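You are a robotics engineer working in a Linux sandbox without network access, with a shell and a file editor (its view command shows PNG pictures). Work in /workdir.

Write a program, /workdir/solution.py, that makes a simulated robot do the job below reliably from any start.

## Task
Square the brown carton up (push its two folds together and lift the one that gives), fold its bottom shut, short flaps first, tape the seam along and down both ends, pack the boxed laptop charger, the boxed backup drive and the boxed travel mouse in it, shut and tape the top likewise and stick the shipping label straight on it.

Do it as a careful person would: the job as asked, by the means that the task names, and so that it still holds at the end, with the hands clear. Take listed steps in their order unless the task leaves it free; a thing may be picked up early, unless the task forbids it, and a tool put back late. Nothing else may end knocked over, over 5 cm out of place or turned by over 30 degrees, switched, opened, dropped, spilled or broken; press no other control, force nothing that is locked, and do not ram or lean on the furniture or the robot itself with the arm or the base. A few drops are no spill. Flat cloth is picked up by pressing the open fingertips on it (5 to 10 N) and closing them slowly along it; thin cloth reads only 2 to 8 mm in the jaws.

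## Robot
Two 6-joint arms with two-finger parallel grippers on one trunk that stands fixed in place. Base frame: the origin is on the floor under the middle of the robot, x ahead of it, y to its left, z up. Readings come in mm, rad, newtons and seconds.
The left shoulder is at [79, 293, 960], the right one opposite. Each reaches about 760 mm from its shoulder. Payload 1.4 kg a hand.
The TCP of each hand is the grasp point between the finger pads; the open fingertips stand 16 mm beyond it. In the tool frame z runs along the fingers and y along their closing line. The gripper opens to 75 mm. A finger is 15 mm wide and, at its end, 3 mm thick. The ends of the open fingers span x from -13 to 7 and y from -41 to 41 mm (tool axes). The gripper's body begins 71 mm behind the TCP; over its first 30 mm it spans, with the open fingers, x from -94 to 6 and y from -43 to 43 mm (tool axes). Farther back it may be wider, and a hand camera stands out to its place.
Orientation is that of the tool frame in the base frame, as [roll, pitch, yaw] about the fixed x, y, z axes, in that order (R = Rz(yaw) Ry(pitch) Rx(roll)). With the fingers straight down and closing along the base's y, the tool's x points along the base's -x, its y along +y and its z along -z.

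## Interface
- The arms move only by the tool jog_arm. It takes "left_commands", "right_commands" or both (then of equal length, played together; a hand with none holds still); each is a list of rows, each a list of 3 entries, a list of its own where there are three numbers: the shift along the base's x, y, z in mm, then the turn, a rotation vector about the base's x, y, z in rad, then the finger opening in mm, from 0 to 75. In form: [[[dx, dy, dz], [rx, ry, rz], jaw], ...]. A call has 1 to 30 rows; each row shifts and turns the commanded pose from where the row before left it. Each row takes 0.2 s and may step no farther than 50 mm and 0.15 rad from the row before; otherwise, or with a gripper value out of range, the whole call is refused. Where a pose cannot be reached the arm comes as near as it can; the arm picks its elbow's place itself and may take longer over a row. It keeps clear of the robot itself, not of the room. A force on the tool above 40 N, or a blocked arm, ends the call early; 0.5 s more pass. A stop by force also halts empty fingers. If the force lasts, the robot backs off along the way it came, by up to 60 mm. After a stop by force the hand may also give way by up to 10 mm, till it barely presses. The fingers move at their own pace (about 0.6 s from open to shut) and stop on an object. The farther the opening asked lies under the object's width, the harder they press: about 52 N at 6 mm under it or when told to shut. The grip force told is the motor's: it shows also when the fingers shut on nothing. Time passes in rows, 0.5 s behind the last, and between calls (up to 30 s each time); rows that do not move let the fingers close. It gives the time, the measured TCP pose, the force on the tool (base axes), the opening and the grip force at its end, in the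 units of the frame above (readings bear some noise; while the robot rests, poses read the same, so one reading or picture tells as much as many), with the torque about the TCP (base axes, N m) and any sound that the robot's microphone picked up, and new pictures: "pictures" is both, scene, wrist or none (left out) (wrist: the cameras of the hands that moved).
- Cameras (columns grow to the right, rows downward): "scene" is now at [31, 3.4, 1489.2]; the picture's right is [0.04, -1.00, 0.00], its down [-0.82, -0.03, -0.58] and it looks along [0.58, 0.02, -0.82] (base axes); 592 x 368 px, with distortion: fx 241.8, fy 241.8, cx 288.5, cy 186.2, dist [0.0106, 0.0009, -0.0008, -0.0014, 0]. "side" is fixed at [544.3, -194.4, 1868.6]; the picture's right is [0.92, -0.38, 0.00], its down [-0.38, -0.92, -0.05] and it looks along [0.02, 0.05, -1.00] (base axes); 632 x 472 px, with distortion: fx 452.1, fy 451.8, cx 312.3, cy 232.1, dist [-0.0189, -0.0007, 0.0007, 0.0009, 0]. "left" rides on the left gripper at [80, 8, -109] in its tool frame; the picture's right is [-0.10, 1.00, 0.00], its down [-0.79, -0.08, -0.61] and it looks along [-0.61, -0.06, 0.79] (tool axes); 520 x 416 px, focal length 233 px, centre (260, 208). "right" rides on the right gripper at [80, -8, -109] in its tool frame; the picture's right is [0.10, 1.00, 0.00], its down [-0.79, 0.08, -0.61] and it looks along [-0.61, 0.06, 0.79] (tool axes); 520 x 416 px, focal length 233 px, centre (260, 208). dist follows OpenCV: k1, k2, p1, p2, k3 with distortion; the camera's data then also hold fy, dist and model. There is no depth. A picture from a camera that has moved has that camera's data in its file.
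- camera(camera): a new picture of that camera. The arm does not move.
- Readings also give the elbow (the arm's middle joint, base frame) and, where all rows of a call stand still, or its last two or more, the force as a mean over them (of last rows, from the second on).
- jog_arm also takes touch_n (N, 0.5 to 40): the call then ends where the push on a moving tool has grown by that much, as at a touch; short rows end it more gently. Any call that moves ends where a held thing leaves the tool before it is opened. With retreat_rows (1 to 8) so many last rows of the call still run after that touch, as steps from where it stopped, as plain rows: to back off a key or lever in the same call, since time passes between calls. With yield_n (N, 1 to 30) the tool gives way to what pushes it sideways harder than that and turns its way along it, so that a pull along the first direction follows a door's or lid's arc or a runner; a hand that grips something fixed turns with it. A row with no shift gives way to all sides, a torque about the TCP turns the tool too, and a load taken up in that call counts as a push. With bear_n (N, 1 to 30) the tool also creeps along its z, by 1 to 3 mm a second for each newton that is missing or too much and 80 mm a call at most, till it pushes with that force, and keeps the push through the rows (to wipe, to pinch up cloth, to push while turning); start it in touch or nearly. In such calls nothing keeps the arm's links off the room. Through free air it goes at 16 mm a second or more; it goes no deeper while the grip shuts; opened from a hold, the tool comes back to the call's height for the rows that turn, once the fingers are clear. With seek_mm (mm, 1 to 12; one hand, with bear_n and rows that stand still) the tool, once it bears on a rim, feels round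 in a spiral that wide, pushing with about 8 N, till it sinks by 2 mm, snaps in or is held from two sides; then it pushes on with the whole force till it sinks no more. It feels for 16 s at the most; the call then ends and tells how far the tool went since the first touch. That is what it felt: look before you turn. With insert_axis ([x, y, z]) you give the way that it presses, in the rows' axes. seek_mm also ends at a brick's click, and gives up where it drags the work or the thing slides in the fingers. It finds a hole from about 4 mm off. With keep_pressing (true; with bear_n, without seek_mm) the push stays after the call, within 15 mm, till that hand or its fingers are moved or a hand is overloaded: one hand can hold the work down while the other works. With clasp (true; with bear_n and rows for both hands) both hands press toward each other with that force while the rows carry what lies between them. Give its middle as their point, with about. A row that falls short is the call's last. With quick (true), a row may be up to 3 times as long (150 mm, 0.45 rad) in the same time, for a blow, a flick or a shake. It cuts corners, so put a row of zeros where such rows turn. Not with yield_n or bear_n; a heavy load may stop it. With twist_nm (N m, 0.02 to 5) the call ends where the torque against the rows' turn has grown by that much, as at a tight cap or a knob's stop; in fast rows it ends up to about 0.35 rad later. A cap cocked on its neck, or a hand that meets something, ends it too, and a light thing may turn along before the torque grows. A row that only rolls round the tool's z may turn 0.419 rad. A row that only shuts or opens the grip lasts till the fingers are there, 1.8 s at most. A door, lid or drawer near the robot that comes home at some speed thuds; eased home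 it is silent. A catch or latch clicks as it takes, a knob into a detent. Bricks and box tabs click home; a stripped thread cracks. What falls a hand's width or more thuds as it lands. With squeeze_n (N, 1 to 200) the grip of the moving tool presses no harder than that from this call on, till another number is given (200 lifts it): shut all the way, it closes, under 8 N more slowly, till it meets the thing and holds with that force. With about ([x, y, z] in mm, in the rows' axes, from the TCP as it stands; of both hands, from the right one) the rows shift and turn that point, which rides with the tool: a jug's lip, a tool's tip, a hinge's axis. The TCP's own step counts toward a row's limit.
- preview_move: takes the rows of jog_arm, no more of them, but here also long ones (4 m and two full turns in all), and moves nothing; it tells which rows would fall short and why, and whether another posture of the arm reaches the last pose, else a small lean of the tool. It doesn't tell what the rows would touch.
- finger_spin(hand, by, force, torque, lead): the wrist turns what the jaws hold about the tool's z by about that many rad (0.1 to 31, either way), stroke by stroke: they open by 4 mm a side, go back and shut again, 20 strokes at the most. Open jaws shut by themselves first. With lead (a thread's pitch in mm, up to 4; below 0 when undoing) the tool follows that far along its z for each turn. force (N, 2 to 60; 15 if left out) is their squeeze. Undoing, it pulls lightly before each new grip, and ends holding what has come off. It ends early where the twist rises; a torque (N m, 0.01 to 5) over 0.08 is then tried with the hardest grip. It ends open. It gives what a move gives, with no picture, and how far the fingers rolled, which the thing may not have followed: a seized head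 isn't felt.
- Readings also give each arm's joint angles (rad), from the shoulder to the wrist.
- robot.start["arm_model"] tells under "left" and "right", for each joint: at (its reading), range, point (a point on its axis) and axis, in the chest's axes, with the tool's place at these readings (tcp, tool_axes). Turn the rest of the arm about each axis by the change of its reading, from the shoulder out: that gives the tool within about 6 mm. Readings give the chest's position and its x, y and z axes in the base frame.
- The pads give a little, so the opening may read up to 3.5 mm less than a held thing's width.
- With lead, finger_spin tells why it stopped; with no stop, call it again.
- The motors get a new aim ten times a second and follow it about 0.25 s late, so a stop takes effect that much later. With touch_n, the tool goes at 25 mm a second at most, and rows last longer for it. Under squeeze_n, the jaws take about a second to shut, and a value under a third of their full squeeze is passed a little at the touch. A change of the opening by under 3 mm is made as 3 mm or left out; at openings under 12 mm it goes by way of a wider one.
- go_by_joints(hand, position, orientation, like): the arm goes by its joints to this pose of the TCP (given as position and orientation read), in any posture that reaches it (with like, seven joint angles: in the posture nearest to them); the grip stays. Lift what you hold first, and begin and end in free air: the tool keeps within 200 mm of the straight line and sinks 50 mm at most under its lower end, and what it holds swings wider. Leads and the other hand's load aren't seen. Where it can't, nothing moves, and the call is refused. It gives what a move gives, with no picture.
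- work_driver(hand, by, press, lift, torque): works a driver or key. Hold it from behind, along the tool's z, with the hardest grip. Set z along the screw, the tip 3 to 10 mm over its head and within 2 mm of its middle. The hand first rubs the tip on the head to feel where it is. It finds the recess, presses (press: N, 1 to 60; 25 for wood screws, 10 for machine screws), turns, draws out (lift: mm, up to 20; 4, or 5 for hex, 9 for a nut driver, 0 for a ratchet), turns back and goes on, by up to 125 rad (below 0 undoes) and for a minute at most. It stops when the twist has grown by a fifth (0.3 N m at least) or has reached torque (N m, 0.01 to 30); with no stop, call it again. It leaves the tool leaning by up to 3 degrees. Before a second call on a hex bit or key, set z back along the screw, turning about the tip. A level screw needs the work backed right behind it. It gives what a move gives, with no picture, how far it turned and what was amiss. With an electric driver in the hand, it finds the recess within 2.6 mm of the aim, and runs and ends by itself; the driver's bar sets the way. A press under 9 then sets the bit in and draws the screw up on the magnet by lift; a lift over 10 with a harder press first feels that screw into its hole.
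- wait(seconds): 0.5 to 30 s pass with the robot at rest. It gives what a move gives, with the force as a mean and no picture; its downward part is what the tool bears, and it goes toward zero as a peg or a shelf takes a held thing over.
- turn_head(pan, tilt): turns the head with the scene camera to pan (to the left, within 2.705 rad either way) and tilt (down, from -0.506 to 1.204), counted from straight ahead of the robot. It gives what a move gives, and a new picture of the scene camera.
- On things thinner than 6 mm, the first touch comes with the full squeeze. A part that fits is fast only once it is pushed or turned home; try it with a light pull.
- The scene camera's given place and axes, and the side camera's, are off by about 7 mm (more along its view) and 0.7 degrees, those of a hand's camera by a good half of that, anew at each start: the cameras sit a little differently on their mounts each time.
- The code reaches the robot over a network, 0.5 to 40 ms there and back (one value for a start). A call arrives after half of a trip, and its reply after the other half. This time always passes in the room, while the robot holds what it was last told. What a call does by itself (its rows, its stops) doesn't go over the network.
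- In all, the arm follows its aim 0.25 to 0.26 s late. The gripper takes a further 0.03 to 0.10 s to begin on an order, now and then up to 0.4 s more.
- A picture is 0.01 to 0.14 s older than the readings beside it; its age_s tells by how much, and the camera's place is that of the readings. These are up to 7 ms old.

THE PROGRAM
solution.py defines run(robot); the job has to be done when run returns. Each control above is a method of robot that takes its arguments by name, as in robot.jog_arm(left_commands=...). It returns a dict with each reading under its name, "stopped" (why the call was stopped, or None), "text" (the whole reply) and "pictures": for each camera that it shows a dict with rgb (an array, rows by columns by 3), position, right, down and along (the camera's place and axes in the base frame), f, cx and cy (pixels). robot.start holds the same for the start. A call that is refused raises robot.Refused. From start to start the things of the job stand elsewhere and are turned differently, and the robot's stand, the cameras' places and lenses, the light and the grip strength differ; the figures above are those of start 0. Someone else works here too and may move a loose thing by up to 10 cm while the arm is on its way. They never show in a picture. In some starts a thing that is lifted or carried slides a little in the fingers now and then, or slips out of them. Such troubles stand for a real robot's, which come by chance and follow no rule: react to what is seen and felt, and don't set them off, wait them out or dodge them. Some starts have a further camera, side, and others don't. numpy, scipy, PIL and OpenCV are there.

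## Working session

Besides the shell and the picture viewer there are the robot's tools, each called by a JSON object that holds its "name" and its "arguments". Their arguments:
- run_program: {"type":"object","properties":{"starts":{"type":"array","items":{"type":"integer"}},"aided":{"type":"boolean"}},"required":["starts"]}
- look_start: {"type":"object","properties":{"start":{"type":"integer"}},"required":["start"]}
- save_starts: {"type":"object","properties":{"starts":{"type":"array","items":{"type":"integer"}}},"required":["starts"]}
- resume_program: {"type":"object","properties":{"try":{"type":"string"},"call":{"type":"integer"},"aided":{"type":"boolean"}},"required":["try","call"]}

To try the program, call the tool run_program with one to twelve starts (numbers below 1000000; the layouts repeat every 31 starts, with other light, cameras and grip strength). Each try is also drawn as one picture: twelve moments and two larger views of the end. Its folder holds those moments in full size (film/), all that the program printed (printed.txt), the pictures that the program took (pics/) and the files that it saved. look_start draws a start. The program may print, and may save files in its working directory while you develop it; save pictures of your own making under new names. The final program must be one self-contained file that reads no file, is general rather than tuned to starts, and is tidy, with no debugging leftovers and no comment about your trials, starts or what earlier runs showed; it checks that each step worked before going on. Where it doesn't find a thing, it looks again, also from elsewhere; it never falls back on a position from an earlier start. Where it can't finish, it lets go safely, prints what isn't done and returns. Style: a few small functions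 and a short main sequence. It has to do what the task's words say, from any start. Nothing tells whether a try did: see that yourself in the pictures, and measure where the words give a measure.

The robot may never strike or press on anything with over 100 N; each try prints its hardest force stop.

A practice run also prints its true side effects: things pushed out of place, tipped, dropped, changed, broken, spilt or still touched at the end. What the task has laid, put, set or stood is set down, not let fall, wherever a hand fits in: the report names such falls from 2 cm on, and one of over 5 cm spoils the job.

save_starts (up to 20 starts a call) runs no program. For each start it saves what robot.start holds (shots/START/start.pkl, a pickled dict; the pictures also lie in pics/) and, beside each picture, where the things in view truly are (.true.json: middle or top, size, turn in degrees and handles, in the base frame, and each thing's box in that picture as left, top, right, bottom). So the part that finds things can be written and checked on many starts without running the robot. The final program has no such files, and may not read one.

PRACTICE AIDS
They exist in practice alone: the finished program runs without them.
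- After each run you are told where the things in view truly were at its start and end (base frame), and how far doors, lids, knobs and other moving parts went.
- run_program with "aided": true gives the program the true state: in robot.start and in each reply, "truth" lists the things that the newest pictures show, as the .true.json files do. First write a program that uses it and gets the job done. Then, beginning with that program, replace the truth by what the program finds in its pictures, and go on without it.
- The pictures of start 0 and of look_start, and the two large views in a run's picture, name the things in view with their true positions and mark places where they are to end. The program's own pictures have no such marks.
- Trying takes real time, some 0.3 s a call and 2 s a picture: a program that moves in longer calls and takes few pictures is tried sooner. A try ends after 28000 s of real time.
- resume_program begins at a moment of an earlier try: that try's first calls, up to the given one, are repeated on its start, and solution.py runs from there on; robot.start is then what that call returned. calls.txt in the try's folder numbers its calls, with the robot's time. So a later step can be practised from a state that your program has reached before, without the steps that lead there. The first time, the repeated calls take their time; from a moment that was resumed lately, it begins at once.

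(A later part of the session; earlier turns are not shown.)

```bash
cd /workdir; ls; wc -l src/*.py tools/*.py
```

```text
__pycache__
build
pics
runs
shots
solution.py
src
start0
tools
v
   149 src/10_base.py
   320 src/20_sight.py
    84 src/30_things.py
   160 src/40_arms.py
   143 src/45_plan.py
   162 src/50_survey.py
    66 src/60_gun.py
    74 src/61_slide.py
   157 src/62_square.py
   212 src/64_flaps.py
   132 src/66_tape.py
    64 src/68_turn.py
   107 src/70_pack.py
    97 src/72_label.py
    29 src/90_main.py
    31 tools/ba0.py
    61 tools/ba1.py
    34 tools/ba2.py
    59 tools/ba3.py
    52 tools/ba4.py
    48 tools/ba5.py
    15 tools/bl.py
     3 tools/build.py
    15 tools/cam.py
    29 tools/col.py
     8 tools/crop.py
     5 tools/d1.py
     5 tools/d2.py
    13 tools/d3.py
    50 tools/design.py
    71 tools/dev.py
    44 tools/edge.py
    37 tools/exp_sq.py
    49 tools/exp_sq2.py
    23 tools/exp_tip.py
    32 tools/fitcaps.py
    15 tools/fitcaps2.py
    16 tools/g1.py
     5 tools/g2.py
     8 tools/g3.py
    25 tools/g4.py
     7 tools/g5.py
     7 tools/g6.py
    10 tools/g7.py
    23 tools/g8.py
    17 tools/g9.py
    43 tools/geo.py
    13 tools/h1.py
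    13 tools/h2.py
    14 tools/kfit.py
    39 tools/kin.py
   129 tools/kit.py
     6 tools/last.py
    24 tools/lay.py
    23 tools/layouts.py
    14 tools/mont.py
   102 tools/mv.py
    27 tools/off.py
    12 tools/parts.py
    24 tools/plan_view.py
    23 tools/s1.py
    17 tools/s2.py
    26 tools/s3.py
    20 tools/s4.py
    23 tools/s5.py
    30 tools/s6.py
    22 tools/s7.py
    41 tools/steps.py
    15 tools/tv.py
  3473 total
```

```bash
cd /workdir; cat src/10_base.py src/40_arms.py
```

```text
"""Square up a flat carton, shut and tape its bottom, pack it, shut and tape its top, label it.

Lengths are in mm, forces in N, angles in degrees (joint angles and rotation vectors in rad).
"""
import re
from collections import namedtuple
from functools import cache, partial
from itertools import cycle, product

import cv2
import numpy as np
from scipy.spatial.distance import cdist
from scipy.spatial.transform import Rotation

X, Y, Z = np.eye(3)
ZERO = np.zeros(3)
HANDS = ('left', 'right')
CAMERAS = ('scene', *HANDS)
BENCH, ROOM_LEFT = 740.0, 480.0


class Trouble(Exception):
    """A step did not work."""


def succeeds(step, *arguments):
    try:
        step(*arguments)
    except Trouble:
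        return False
    return True


# ---------------------------------------------------------------- geometry

def unit(v):
    return np.asarray(v, float) / np.linalg.norm(v)


def rot(vector):
    return cv2.Rodrigues(np.asarray(vector, float))[0]


def rotvec(matrix):
    return Rotation.from_matrix(matrix).as_rotvec()


def turn(axis, degrees):
    return rot(np.asarray(axis) * np.radians(degrees))


def mix(a, b, degrees):
    """Direction a, swung by an angle toward the perpendicular direction b."""
    return a * np.cos(np.radians(degrees)) + b * np.sin(np.radians(degrees))


def level(heading):
    return mix(X, Y, heading)


def heading_of(v):
    return np.degrees(np.arctan2(v[1], v[0]))


def wrap(degrees, period=360):
    return (degrees + period / 2) % period - period / 2


def on_bench(p, height=0.0):
    return np.array([p[0], p[1], BENCH + height])


def frame(fingers, camera_side):
    """Tool frame with the fingers along one direction and the camera toward another."""
    z = unit(fingers)
    x = unit(camera_side - z * (z @ camera_side))
    return np.column_stack([x, np.cross(z, x), z])


def reaching(heading, slope, roll=0.0):
    """Tool frame whose fingers point along a heading and down by a slope, camera below."""
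    ahead = level(heading)
    return frame(mix(ahead, -Z, slope), mix(-Z, -ahead, slope)) @ turn(Z, roll)


# ---------------------------------------------------------------- the arms' build

JOINT_MIN = np.array([-2.583, -1.536, 0.035, -1.536, 0.035, -2.059])
JOINT_MAX = np.array([3.019, 2.059, 3.054, 1.536, 3.107, 2.059])
JOINT_SWEEP = np.array([450, 300, 300, 250, 200, 100])
STIFFNESS = np.array([330e3, 400e3, 280e3, 14e3, 12e3, 10e3])
LINKS = np.array([[0, 0, 0], [20, 0, 0], [20, 0, 264], [265, 0, 324], [339, 0, 324],
                  [374.3, 0, 324], [505.3, 0, 280.0]])
LINK_WEIGHTS, FLEX = [0, 0, 12, 5, 4.5, 8, 3], 1.05e-6
SIDE = {'left': 1, 'right': -1}
TIP = np.array([-3, 0, 16.0])


def shoulder(hand):
    return np.array([60, 300 * SIDE[hand], 960.0])


def forward(hand, joints):
    """Points on the six joint axes and the TCP, the tool frame, and the axes."""
    side = SIDE[hand]
    points = LINKS + shoulder(hand)
    axes = np.array([-side * Z, Y, Y, Y, side * Z, -side * X])
    tool = np.column_stack([-Z, Y, X])
    for j, angle in enumerate(joints - np.array([0, 0, np.pi / 2, 0, np.pi / 2, 0])):
        step = rot(axes[j] * angle)
        points[j + 1:] = points[j] + (points[j + 1:] - points[j]) @ step.T
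        axes[j + 1:] = axes[j + 1:] @ step.T
        tool = step @ tool
    return points, tool, axes


def inverse(hand, tcp, tool):
    """Joint angles for a pose, and the room (degrees, or mm / 2 of reach) left to the limits."""
    side = SIDE[hand]
    wrist = tcp - tool @ [44, 0, 166.3] - shoulder(hand)
    swing = np.arctan2(wrist[1], wrist[0])
    local = rot(-swing * Z) @ tool
    pitch = np.arctan2(-local[2, 2], local[0, 2])
    pitch += 2 * np.pi * (pitch < -2)
    yaw = np.arcsin(np.clip(local[1, 2], -1, 1))
    out = np.hypot(wrist[0], wrist[1]) - 20 - 74 * np.cos(pitch)
    up = wrist[2] + 74 * np.sin(pitch)
    upper, fore, span = 264, np.hypot(245, 60), np.hypot(out, up)
    bend = np.arccos(np.clip((span ** 2 + upper ** 2 - fore ** 2) / (2 * span * upper), -1, 1))
    lift = np.arctan2(out, up) - bend
    dip = np.arctan2(upper * np.cos(lift) - up, out - upper * np.sin(lift)) + np.arctan2(60, 245)
    rest = (rot(pitch * Y) @ rot(yaw * Z)).T @ local
    joints = np.array([-side * swing, lift, dip - lift + np.pi / 2, pitch - dip,
                       np.pi / 2 + side * yaw, -side * np.arctan2(rest[2, 1], rest[1, 1])])
    room = np.degrees(min((joints - JOINT_MIN).min(), (JOINT_MAX - joints).min()))
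    return joints, min(room, (upper + fore - span) / 2)


def droop(hand, joints):
    """How far the links bend under their own weight, as joint angles."""
    points, _, axes = forward(hand, joints)
    moments = np.cross(points[None] - points[:6, None], -Z) * np.triu([LINK_WEIGHTS] * 6)[..., None]
    return FLEX * (axes * moments.sum(1)).sum(1)


def true_arm(hand, joints, errors):
    """Like forward, for an arm whose errors are six joint offsets and a shift."""
    points, tool, axes = forward(hand, joints + errors[:6] + droop(hand, joints))
    return points + errors[6:9], tool, axes


# ---------------------------------------------------------------- moving the arms

Aim = namedtuple('Aim', 'point tool jaw force at', defaults=(None, ZERO, TIP))
Aim.__doc__ = 'The tool point at goes to point and exerts force there; jaw None leaves the grip.'
Load = namedtuple('Load', 'weight middle bulk', defaults=(0.0, ZERO, ZERO[None]))
Load.__doc__ = 'What a hand holds: its weight, its middle and points that outline it, in the tool frame.'
GIVE = np.r_[[0.28] * 3, [0.03] * 3]
REST = np.array([0.0, -0.3, 1.35, 0.55, 1.57, 0.0])


def tcp_of(aim):
    return aim.point - aim.tool @ aim.at


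def aim_of(hand, joints):
    points, tool, _ = forward(hand, joints)
    return Aim(points[-1] + tool @ TIP, tool)


def backed(aim, distance, jaw=None):
    return aim._replace(point=aim.point - distance * aim.tool[:, 2], jaw=jaw)


def between(a, b, share):
    start = tcp_of(a) + a.tool @ b.at
    return Aim(start + share * (b.point - start), rot(share * rotvec(b.tool @ a.tool.T)) @ a.tool,
               b.jaw, a.force + share * (b.force - a.force), b.at)


class Bot:
    """The robot, with its arms' errors taken out as far as the pictures have shown them."""

    def __init__(self, robot):
        self.robot, self.reply, self.belief = robot, robot.start, Belief()
        self.belief.set('scene', 0, HEAD_SIGMA)
        self.mounts, self.sent, self.aims, self.bench_colours = {}, {}, {}, {}
        self.jaws, self.heard, self.homes, self.edge = dict.fromkeys(HANDS, 75.0), [], {}, None
        self.loads = dict.fromkeys(HANDS, Load())
        for hand in HANDS:
            self.belief.set(hand, 0, ARM_SIGMA)
            self.take_up(hand)
            (tcp, tool), (eye, axes) = self.sent[hand], camera_pose(robot.start['pictures'][hand])
            self.mounts[hand] = tool.T @ (eye - tcp), tool.T @ axes

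    def note(self, *words):
        pass

    def take_up(self, hand):
        """Go on from where the hand has got to."""
        self.sent[hand] = (np.array(self.reply[hand + '_position'], float),
                           Rotation.from_euler('xyz', self.reply[hand + '_orientation']).as_matrix())
        self.aims[hand] = self.where(hand)

    def readings(self, hand):
        return np.delete(self.reply[hand + '_joint angles'], 2)

    def joints(self, hand):
        """The joint readings, less what the links give under load."""
        return self.readings(hand) - GIVE * (inverse(hand, *self.sent[hand])[0] - self.readings(hand))

    def where(self, hand, at=TIP):
        points, tool, _ = true_arm(hand, self.joints(hand), self.belief[hand])
        return Aim(points[-1] + tool @ at, tool, at=at)

    def gap(self, hand):
        return self.reply[hand + '_finger_gap']

    def force(self, hand):
        return np.array(self.reply.get(hand + '_mean force', self.reply[hand + '_contact_force']))

    def shifted(self, hand, shift=ZERO, **changes):
        return self.aims[hand]._replace(point=self.aims[hand].point + shift, **{'jaw': None, **changes})

    def command(self, hand, aim):
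        """The joint command that brings the true tool to the aim, bearing its force and load."""
        errors = self.belief[hand]
        joints = inverse(hand, tcp_of(aim) - errors[6:9], aim.tool)[0]
        points, _, axes = forward(hand, joints)
        weight, middle, _ = self.loads[hand]
        moments = (np.cross(aim.point - points[:6], aim.force)
                   + np.cross(tcp_of(aim) + aim.tool @ middle - points[:6], weight * Z))
        bearing = (1 + GIVE) * (axes * moments).sum(1) / STIFFNESS
        return joints - errors[:6] - droop(hand, joints) + bearing

    def move(self, speed=25, swing=0.11, hold=1, squeeze=None, **paths):
        """Move the named hands in step, on straight lines through an aim or a list of aims."""
        paths = {hand: path if isinstance(path, list) else [path] for hand, path in paths.items()}
        steps = {hand: [] for hand in paths}
        for stage in zip(*paths.values()):
            legs = [(hand, self.aims[hand], goal) for hand, goal in zip(paths, stage)]
            count = int(max(max(np.linalg.norm(b.point - between(a, b, 0).point) / speed,
                                np.linalg.norm(rotvec(b.tool @ a.tool.T)) / swing,
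                                np.linalg.norm(b.force - a.force) / 4) for _, a, b in legs) + 0.999) or 1
            for hand, a, b in legs:
                steps[hand] += [(self.command(hand, between(a, b, (k + 1) / count)), b.jaw) for k in range(count)]
                self.aims[hand] = b
        self.play(steps, hold, **({'squeeze_n': squeeze} if squeeze else {}))

    def arrive(self, hand, aim, speed=10):
        """Move to an aim, and lead the command on by what the joints' friction has left; gives that lead."""
        self.move(speed, **{hand: aim})
        lead = np.clip(0.8 * (aim.point - self.where(hand, aim.at).point), -8, 8)
        if np.linalg.norm(lead) > 2:
            self.move(**{hand: self.shifted(hand, lead)})
        return lead

    def travel(self, hold=1, **goals):
        """Move the named hands through free air by their joints, to aims or joint angles."""
        legs = {}
        for hand, goal in goals.items():
            goal = goal if isinstance(goal, Aim) else aim_of(hand, goal)
            legs[hand] = inverse(hand, *self.sent[hand])[0], self.command(hand, goal), goal.jaw
            self.aims[hand] = goal
        count = int(max(abs(b - a) @ [9, 6, 6, 5, 5, 4] for a, b, _ in legs.values()) * 0.8) + 2
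        shares = (1 - np.cos(np.pi * np.arange(1, count + 1) / count)) / 4 + np.arange(1, count + 1) / count / 2
        self.play({hand: [(a + share * (b - a), jaw) for share in shares]
                   for hand, (a, b, jaw) in legs.items()}, hold)

    def grip(self, hand, jaw, squeeze=200):
        self.move(hold=3 if squeeze == 200 else 7, squeeze=squeeze, **{hand: self.shifted(hand, jaw=jaw)})
        return self.gap(hand)

    def play(self, steps, hold, **options):
        """Send joint commands as rows; a call that is cut short is a trouble."""
        rows = {hand: [] for hand in steps}
        for stage in zip(*steps.values()):
            changes = {}
            for hand, (joints, jaw) in zip(steps, stage):
                points, tool, _ = forward(hand, np.clip(joints, JOINT_MIN + [0, 0, 0.15, 0, 0, 0] + 0.005,
                                                        JOINT_MAX - 0.005))
                changes[hand] = points[-1] - self.sent[hand][0], rotvec(tool @ self.sent[hand][1].T)
                self.sent[hand] = points[-1], tool
                self.jaws[hand] = self.jaws[hand] if jaw is None else float(jaw)
            parts = int(max(max(np.linalg.norm(shift) / 49, np.linalg.norm(spin) / 0.147)
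                            for shift, spin in changes.values())) + 1
            for hand, (shift, spin) in changes.items():
                rows[hand] += [[(shift / parts).tolist(), (spin / parts).tolist(), self.jaws[hand]]] * parts
        for hand in rows:
            rows[hand] += [[[0, 0, 0], [0, 0, 0], self.jaws[hand]]] * hold
        for first in range(0, len(rows[hand]), 30):
            self.reply = self.robot.jog_arm(
                pictures='none', **options, **{hand + '_commands': rows[hand][first:first + 30] for hand in rows})
            self.heard += re.findall(r'\w+', ' '.join(re.findall(r'heard: (.*)', self.reply['text'])))
            if self.reply['stopped'] or 'out of reach' in self.reply['text']:
                for hand in rows:
                    self.take_up(hand)
                raise Trouble(self.reply['stopped'] or 'a pose is out of reach')

    def snap(self, camera):
        picture = self.robot.camera(camera=camera)['pictures'][camera]
        if camera == 'scene':
            view = View(camera, picture)
        else:
            view = View(camera, picture, self.joints(camera), self.mounts[camera])
        view.place(self.belief)
        if camera in self.bench_colours:
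            view.classify(self.bench_colours[camera])
        return view
```

```bash
cd /workdir; cat src/20_sight.py src/30_things.py
```

```text
# ---------------------------------------------------------------- estimating from pictures

Solid = namedtuple('Solid', 'colour corners')
ARM_SIGMA = np.r_[[0.009] * 3, [0.035] * 3, 8, 4, 3, [4] * 3, [0.006] * 3]
HEAD_SIGMA = np.r_[[7] * 3, [0.012] * 3]
JITTER = np.r_[[0.0022] * 3, [0.0042] * 3]


class Belief:
    """All that is estimated (arm errors, camera mounts, things), as one Gaussian in named blocks."""

    def __init__(self):
        self.mean, self.cov, self.slots, self.shapes = np.zeros(0), np.zeros((0, 0)), {}, {}

    def __getitem__(self, name):
        return self.mean[self.slots[name]]

    def set(self, name, value, sigma, shape=None):
        self.drop(name)
        self.slots[name] = len(self.mean) + np.arange(len(sigma))
        self.mean = np.r_[self.mean, np.broadcast_to(value, len(sigma))]
        self.cov = np.pad(self.cov, (0, len(sigma)))
        self.loosen(name, sigma)
        if shape:
            self.shapes[name] = shape

    def loosen(self, name, sigma):
        self.cov[self.slots[name], self.slots[name]] += np.square(sigma)

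    def drop(self, name):
        self.shapes.pop(name, None)
        gone = self.slots.pop(name, None)
        if gone is not None:
            self.mean = np.delete(self.mean, gone)
            self.cov = np.delete(np.delete(self.cov, gone, 0), gone, 1)
            self.slots = {k: v - len(gone) * (v[0] > gone[0]) for k, v in self.slots.items()}

    def solids(self, name):
        return self.shapes[name](self[name])


class View:
    """A picture, its colour classes, and where its camera is believed to be."""

    def __init__(self, camera, picture, joints=None, mount=None):
        self.camera, self.joints, self.mount = camera, joints, mount
        self.rgb = cv2.GaussianBlur(np.asarray(picture['rgb'], np.float32), (0, 0), 0.8)
        self.focal = np.array([picture['f'], picture.get('fy', picture['f'])])
        self.centre = np.array([picture['cx'], picture['cy']])
        self.dist = picture.get('dist', np.zeros(5))
        self.told = camera_pose(picture)
        self.eye, self.axes = self.told
        self.masks = {}

    def place(self, belief, jitter=0.0):
        """Put the camera where it is believed; returns how it moves with its block and jitter."""
        block = belief[self.camera]
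        if self.joints is None:
            self.eye, self.axes = self.told[0] + block[:3], rot(block[3:]) @ self.told[1]
            return np.eye(6), np.zeros((6, 6))
        points, tool, axes = true_arm(self.camera, self.joints + jitter, block)
        self.eye = points[-1] + tool @ (self.mount[0] + block[9:12])
        self.axes = tool @ rot(block[12:]) @ self.mount[1]
        by_joint = np.vstack([np.cross(axes, self.eye - points[:6]).T, axes.T])
        return np.hstack([by_joint, np.eye(6, 3), np.kron(np.eye(2), tool)]), by_joint

    def project(self, points):
        local = (points - self.eye) @ self.axes
        xy = local[..., :2] / np.maximum(local[..., 2:], 1.0)
        k1, k2, p1, p2, k3 = self.dist
        r2 = np.minimum(np.square(xy).sum(-1, keepdims=True), 4)
        skew = np.array([p2, p1])
        xy = xy * (1 + r2 * (k1 + r2 * (k2 + r2 * k3)) + 2 * (xy @ skew)[..., None]) + r2 * skew
        return self.centre + self.focal * xy

    def sample(self, image, points):
        return read_at(image, self.project(points))

    def bench_colour(self):
        ground = self.sample(self.rgb, bench_grid(0, 10)[25:60, 25:125]).reshape(-1, 3)
        ground = ground[ground.min(1) > 40]
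        low, high = np.percentile(ground.min(1), [75, 92])
        return np.median(ground[(ground.min(1) >= low) & (ground.min(1) <= high)], 0)

    def classify(self, bench_colour):
        """Sort the pixels by their colour relative to that of the bench top."""
        logs = np.log((self.rgb + 4) / (bench_colour + 4))
        red, blue, light = logs[..., 0] - logs[..., 1], logs[..., 2] - logs[..., 1], logs.mean(2)
        off_mat, off_roll = np.hypot(red + 0.385, blue + 0.07), red - 0.13 + 0.53 * blue
        masks = dict(
            mat=(off_mat < 0.08) & (light > -1.4),
            bench=(abs(red) < 0.09) & (abs(blue) < 0.12) & (light > -0.6),
            card=(np.hypot(red - 0.17, blue + 0.21) < 0.08) & (light > -1.8),
            blue=(blue > 0.2) & (red < -0.09),
            green=(red < -0.14) & (abs(blue - 0.39 * red - 0.07) < 0.09) & (off_mat > 0.06),
            orange=(red > 0.15) & (blue < -0.6 * red) & (off_roll > 0.02 - 0.5 * np.maximum(0, blue + 0.3)),
            tape=(red > 0.25) & (blue < -0.33) & (off_roll < 0.02) & (off_roll > -0.15),
            red=(red > 0.55) & (blue > -0.25),
            dark=(light < -0.8) & (abs(red + 0.03) < 0.15) & (blue > -0.11) & (blue < 0.21),
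            white=(light > -0.3) & (abs(red + 0.04) < 0.06) & (blue > 0.045))
        masks['open'] = np.ones(red.shape, bool)
        if self.joints is not None:
            blobs = cv2.connectedComponents(masks['dark'].astype(np.uint8))[1]
            hand = (blobs == np.bincount(blobs[-60:].ravel(), masks['dark'][-60:].ravel()).argmax())
            masks['open'] = cv2.dilate(hand.astype(np.uint8), np.ones((5, 5))) == 0
        self.masks = {name: (mask & masks['open']).astype(np.float32) for name, mask in masks.items()}

    def beside(self, colour):
        """What may lie next to the outline of a solid of this colour."""
        if colour in ('mat', 'white'):
            return self.masks['bench' if colour == 'mat' else 'dark']
        return self.masks['open'] * (1 - self.masks[colour]) * (1 - self.masks['dark'])


def camera_pose(picture):
    u, _, vt = np.linalg.svd(np.column_stack([picture[k] for k in ('right', 'down', 'along')]))
    return np.array(picture['position'], float), u @ vt


def read_at(image, pixels):
    return cv2.remap(image, pixels.astype(np.float32), None, cv2.INTER_LINEAR)


def bench_grid(height, step):
    x, y = np.meshgrid(np.arange(100, 850, step), np.arange(-850, 550, step), indexing='ij')
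    return np.dstack([x, y, np.full(x.shape, BENCH + height)])


def prism(colour, outline, rise):
    """A convex solid: an outline and the same outline shifted by rise."""
    return Solid(colour, np.vstack([outline, np.asarray(outline) + rise]))


def slab(colour, middle, half_a, half_b, rise):
    return prism(colour, middle + np.array([half_a + half_b, half_b - half_a,
                                            -half_a - half_b, half_a - half_b]), rise)


def faces(solid):
    """Outward normals and offsets of a solid's sides, then of its two ends."""
    first, second = np.split(solid.corners, 2)
    along = np.roll(first, -1, 0) - first
    normals = np.vstack([np.cross(along, second - first), [np.cross(along[0], along[1])] * 2])
    on_face = np.vstack([first, first[:1], second[:1]])
    normals *= (np.sign((normals * (on_face - solid.corners.mean(0))).sum(1))
                / np.linalg.norm(normals, axis=1))[:, None]
    return normals, (normals * on_face).sum(1)


def ray_depth(solid, eye, rays):
    """How far rays from the eye go before they meet the solid (inf where they miss it)."""
    normals, offsets = faces(solid)
    rate = rays @ normals.T + 1e-12
    depth = (offsets - normals @ eye) / rate
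    enter, leave = np.where(rate < 0, depth, 0).max(1), np.where(rate > 0, depth, np.inf).min(1)
    return np.where(enter < leave, enter, np.inf)


def outline_edges(solid, eye):
    """Index pairs of the corners between which the solid's outline runs."""
    normals, offsets = faces(solid)
    seen = normals @ eye > offsets
    n = len(seen) - 2
    return [pair for k in range(n) for pair, other in (
        ((k, (k + 1) % n), n), ((n + k, n + (k + 1) % n), n + 1), ((k, n + k), (k - 1) % n))
        if seen[k] != seen[other]]


def outline_points(view, solids, others):
    """Points on the visible outline: solid index, corner weights, outward direction, edge number."""
    corners = np.vstack([solid.corners for solid in solids])
    rows, first = [], 0
    for index, solid in enumerate(solids):
        for i, j in outline_edges(solid, view.eye):
            a, b = solid.corners[i], solid.corners[j]
            count = int(np.linalg.norm(b - a) / 7 + 0.5)
            if count:
                out = unit(np.cross(a - view.eye, b - view.eye))
                out *= np.sign(out @ (a - solid.corners.mean(0)))
                rows += [(index, first + i, first + j, (k + 0.5) / count, *out) for k in range(count)]
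        first += len(solid.corners)
    rows = np.array(rows)
    index, i, j = rows[:, :3].astype(int).T
    weights = np.eye(first)[i] * (1 - rows[:, 3:4]) + np.eye(first)[j] * rows[:, 3:4]
    rays = weights @ corners - view.eye
    pixels = view.project(weights @ corners)
    keep = (rays @ view.axes[:, 2] > 40) & (pixels > 4).all(1)
    keep &= (pixels < np.array(view.rgb.shape[1::-1]) - 5).all(1)
    rays += rows[:, 4:] * (rays @ view.axes[:, 2:]) * 3 / view.focal[0]
    colours = np.array([solid.colour for solid in solids])[index]
    for solid in solids + others:
        depth = ray_depth(solid, view.eye, rays)
        keep &= (depth > 0.995) & (np.isinf(depth) | (colours != solid.colour))
    return colours[keep], weights[keep], rows[keep, 4:], (i * first + j)[keep]


Match = namedtuple('Match', 'name weights pixels normals trust expected')


def match_outline(view, belief, name, reach):
    """Search across the thing's expected outline, up to reach pixels, for its colour's border."""
    solids = belief.solids(name)
    others = [solid for other in belief.shapes if other != name for solid in belief.solids(other)]
    colours, weights, outward, edge = outline_points(view, solids, others)
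    if not len(edge):
        return Match(name, weights, np.zeros((0, 2)), np.zeros((0, 2)), np.zeros(0), 0)
    pixels = view.project(weights @ np.vstack([solid.corners for solid in solids]))
    normals = outward @ view.axes[:, :2]
    normals /= np.linalg.norm(normals, axis=1)[:, None]
    steps = np.arange(-reach - 3, reach + 3.1, 0.5)
    lines = pixels[:, None] + steps[:, None] * normals[:, None]
    rgb = read_at(view.rgb, lines)
    slope = np.linalg.norm(rgb[:, 7:-5] - rgb[:, 5:-7], axis=2)
    score = np.zeros_like(slope)
    for colour in set(colours):
        border = read_at(view.masks[colour], lines)[:, :-12] * read_at(view.beside(colour), lines)[:, 12:]
        score[colours == colour] = (border * slope)[colours == colour]
    row, peak = np.arange(len(edge)), score.argmax(1).clip(1, score.shape[1] - 2)
    before, top, after = (slope[row, peak + k] for k in (-1, 0, 1))
    found = (score[row, peak] > 5) & (top >= before) & (top >= after)
    shift = steps[peak + 6] + 0.25 * (before - after) / np.minimum(before - 2 * top + after, -1e-3)
    crowd = np.bincount(edge, found)[edge]
    return Match(name, weights[found], (pixels + shift[:, None] * normals)[found], normals[found],
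                 1 / (0.3 + 0.12 * crowd[found]), len(edge))


def corner_slopes(belief, name):
    """A thing's corners and their derivatives by its parameters."""
    def corners(values):
        return np.vstack([solid.corners for solid in belief.shapes[name](values)])
    here = corners(belief[name])
    return here, np.dstack([(corners(belief[name] + step) - here) / 1e-3
                            for step in 1e-3 * np.eye(len(belief[name]))])


def misfit(view, belief, key, matches, shapes):
    """The matched points' distances from the outlines (pixels), and their Jacobian."""
    by_block, by_jitter = view.place(belief, belief[key])
    errors, jacobians = [], []
    for match in matches:
        corners, slopes = shapes[match.name]
        points = match.weights @ corners
        local = (points - view.eye) @ view.axes
        across = match.normals * view.focal / local[:, 2:]
        by_point = np.c_[across, -(across * local[:, :2]).sum(1) / local[:, 2]] @ view.axes.T
        by_camera = np.c_[-by_point, np.cross(by_point, points - view.eye)]
        jacobian = np.zeros((len(points), len(belief.mean)))
        jacobian[:, belief.slots[view.camera]] = by_camera @ by_block
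        jacobian[:, belief.slots[key]] = by_camera @ by_jitter
        jacobian[:, belief.slots[match.name]] = np.einsum(
            'nk,nkp->np', by_point, np.tensordot(match.weights, slopes, 1))
        errors.append(((view.project(points) - match.pixels) * match.normals).sum(1))
        jacobians.append(jacobian)
    return np.hstack(errors), np.vstack(jacobians)


def refine(belief, views, reaches, names=None, rough=False):
    """Fit the belief to the views; returns for each thing the share of its outline that fits."""
    names = names or list(belief.shapes)
    for key in range(len(views)):
        belief.set(key, 0, JITTER)
    prior, prior_info = belief.mean.copy(), np.linalg.inv(belief.cov)
    for reach in reaches:
        matches = []
        for key, view in enumerate(views):
            view.place(belief, belief[key])
            matches.append([match_outline(view, belief, name, reach) for name in names])
        for _ in range(3):
            shapes = {name: corner_slopes(belief, name) for name in names}
            info, pull, fits = prior_info.copy(), prior_info @ (belief.mean - prior), []
            for key, view in enumerate(views):
                errors, jacobian = misfit(view, belief, key, matches[key], shapes)
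                weight = np.hstack([m.trust for m in matches[key]]) / (1 + (errors / (reach / 4)) ** 2)
                weight /= max(1, reach / 4) ** 2
                info += jacobian.T @ (jacobian * weight[:, None])
                pull += jacobian.T @ (errors * weight)
                fits += np.split(abs(errors) < 1.5, np.cumsum([len(m.trust) for m in matches[key]])[:-1])
            belief.mean -= np.linalg.solve(info, pull)
    if not rough:
        belief.cov = np.linalg.inv(info)
    for key in range(len(views)):
        belief.drop(key)
    good = np.reshape([fit.sum() for fit in fits], (len(views), -1)).sum(0)
    expected = np.array([[m.expected for m in row] for row in matches]).sum(0)
    return dict(zip(names, good / (expected + 3)))


def top_view(views, colour, grid):
    """For each grid point, the share of the pictures that show this colour there."""
    votes, voters = 0, 0.3
    for view in views:
        rays = grid - view.eye
        good = (rays @ view.axes[:, 2] > 50) & (-rays[..., 2] > 0.35 * np.linalg.norm(rays, axis=2))
        votes = votes + good * view.sample(view.masks[colour], grid)
        voters = voters + good * view.sample(view.masks['open'], grid)
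    return (votes / voters).astype(np.float32)


def search(views, shape, height, turns):
    """Slide and turn a shape's top view over the bench; returns its best [x, y, turn] and score."""
    grid, best = bench_grid(height, 5), (None, -np.inf)
    colours = {solid.colour for solid in shape(ZERO)}
    maps = {colour: top_view(views, colour, grid) for colour in colours}
    half = int(max(np.hypot(*solid.corners[:, :2].T).max() for solid in shape(ZERO)) / 5) + 6
    for angle in turns:
        score = 0
        for colour in colours:
            stamp = np.zeros((2 * half + 1,) * 2, np.float32)
            for solid in shape([0, 0, angle]):
                hull = cv2.convexHull(np.round((solid.corners[:, 1::-1] / 5 + half) * 8).astype(np.int32))
                if solid.colour == colour or stamp.any():
                    cv2.fillConvexPoly(stamp, hull, float(solid.colour == colour), shift=3)
            rim = cv2.dilate(stamp, np.ones((9, 9))) - stamp
            score = score + cv2.filter2D(maps[colour], -1, (stamp - rim) / stamp.sum(),
                                         borderType=cv2.BORDER_CONSTANT) / len(colours)
        if score.max() > best[1]:
            best = np.r_[grid.reshape(-1, 3)[score.argmax(), :2], angle], score.max()
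    return best


# ---------------------------------------------------------------- the things' shapes

ITEMS = {'charger': ('blue', 120, 55, 34), 'drive': ('green', 100, 52, 24), 'mouse': ('orange', 95, 56, 36)}
LONG, SHORT, FLAP, BOARD = 210.0, 150.0, 76.0, 3.5
WALL = 91.0
UPSIDE_DOWN, UPRIGHT = WALL + FLAP, WALL + BOARD


def placed(pose):
    """Origin on the bench and the two level axes of a pose [x, y, turn, ...]."""
    return on_bench(pose), level(pose[2]), level(pose[2] + 90)


def mat_shape(pose):
    origin, u, v = placed(pose)
    return [slab('mat', origin, 179.7 * u, 179.7 * v, 0.1 * Z)]


def item_shape(name, pose):
    colour, length, width, height = ITEMS[name]
    origin, u, v = placed(pose)
    return [slab(colour, origin, (length - 0.7) / 2 * u, (width - 0.7) / 2 * v, (height - 0.5) * Z)]


def creases(pose):
    """The four creases of the lying carton [x, y, turn, opening]: the low fold first, the high third."""
    origin, u, _ = placed(pose)
    low, up = origin - LONG / 2 * u + BOARD * Z, SHORT * mix(u, Z, pose[3])
    return [low, low + LONG * u, low + LONG * u + up, low + up]


def tube_shape(pose):
    """The carton lying on a long wall; its bottom flaps point toward -v."""
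    v, corners, solids = placed(pose)[2], creases(pose), []
    for k, (a, b) in enumerate(zip(corners, corners[1:] + corners[:1])):
        along, half = unit(b - a), WALL / 2 - 4 * (k % 2)
        skin = BOARD * np.cross(v, along)
        solids.append(slab('card', (a + b) / 2, (b - a) / 2, half * v, skin))
        solids.append(slab('card', (a + b) / 2, (b - a) / 2 - 3 * along, (half + FLAP) * v, skin))
    return solids


def flat_shape(pose):
    return tube_shape([*pose[:3], 2])


def hinges(rim, pose):
    """Middle, half length and inward direction of the upper hinges of the standing carton.

    The pose is [x, y, turn, skew, then the four flaps' angles]; turn is the heading of its
    left end, and the hinges come in the order left, right, near, far.
    """
    middle, along, across = on_bench(pose, rim), level(pose[2]), level(pose[2] - 90 + pose[3])
    ends = [(middle + side * (LONG + BOARD) / 2 * along - 4 * Z, SHORT / 2 * across, side * np.cross(across, Z))
            for side in (1, -1)]
    return ends + [(middle - side * (SHORT + BOARD) / 2 * across, LONG / 2 * along, side * np.cross(along, Z))
                   for side in (1, -1)]


def box_shape(rim, pose):
    solids = []
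    for (middle, half, inward), angle in zip(hinges(rim, pose), pose[4:]):
        drop, flap = (middle[2] - BENCH) / 2 * Z, FLAP / 2 * mix(Z, inward, angle)
        skin = BOARD * mix(-inward, Z, angle)
        solids.append(slab('card', middle - drop + BOARD / 2 * inward, half, drop, -BOARD * inward))
        solids.append(slab('card', middle + flap - skin / 2, half - 3 * unit(half), flap, skin))
    return solids


def gun_shape(pose):
    """The tape gun on its side, about the roll's middle; u runs from the handle to the roller."""
    origin, u, v = placed(pose)
    ring = np.array([mix(u, v, angle) for angle in range(0, 360, 20)])
    return [prism('tape', origin + 4 * Z + 54 * ring, 50 * Z), prism('red', origin + 53 * Z + 38.3 * ring, 2 * Z),
            slab('red', origin - 127 * u - 26.5 * v + 14 * Z, 64 * u, 10.5 * v, 30 * Z)]


def feeder_shape(pose):
    """The label feeder and the label on it, about the label's middle; u runs across the label."""
    origin, u, v = placed(pose)
    return [slab('dark', origin + 26 * v, 60 * u, 59 * v, 74 * Z),
            slab('white', origin + 75 * Z, 38.5 * u, 57.5 * v, 0.1 * Z)]
```

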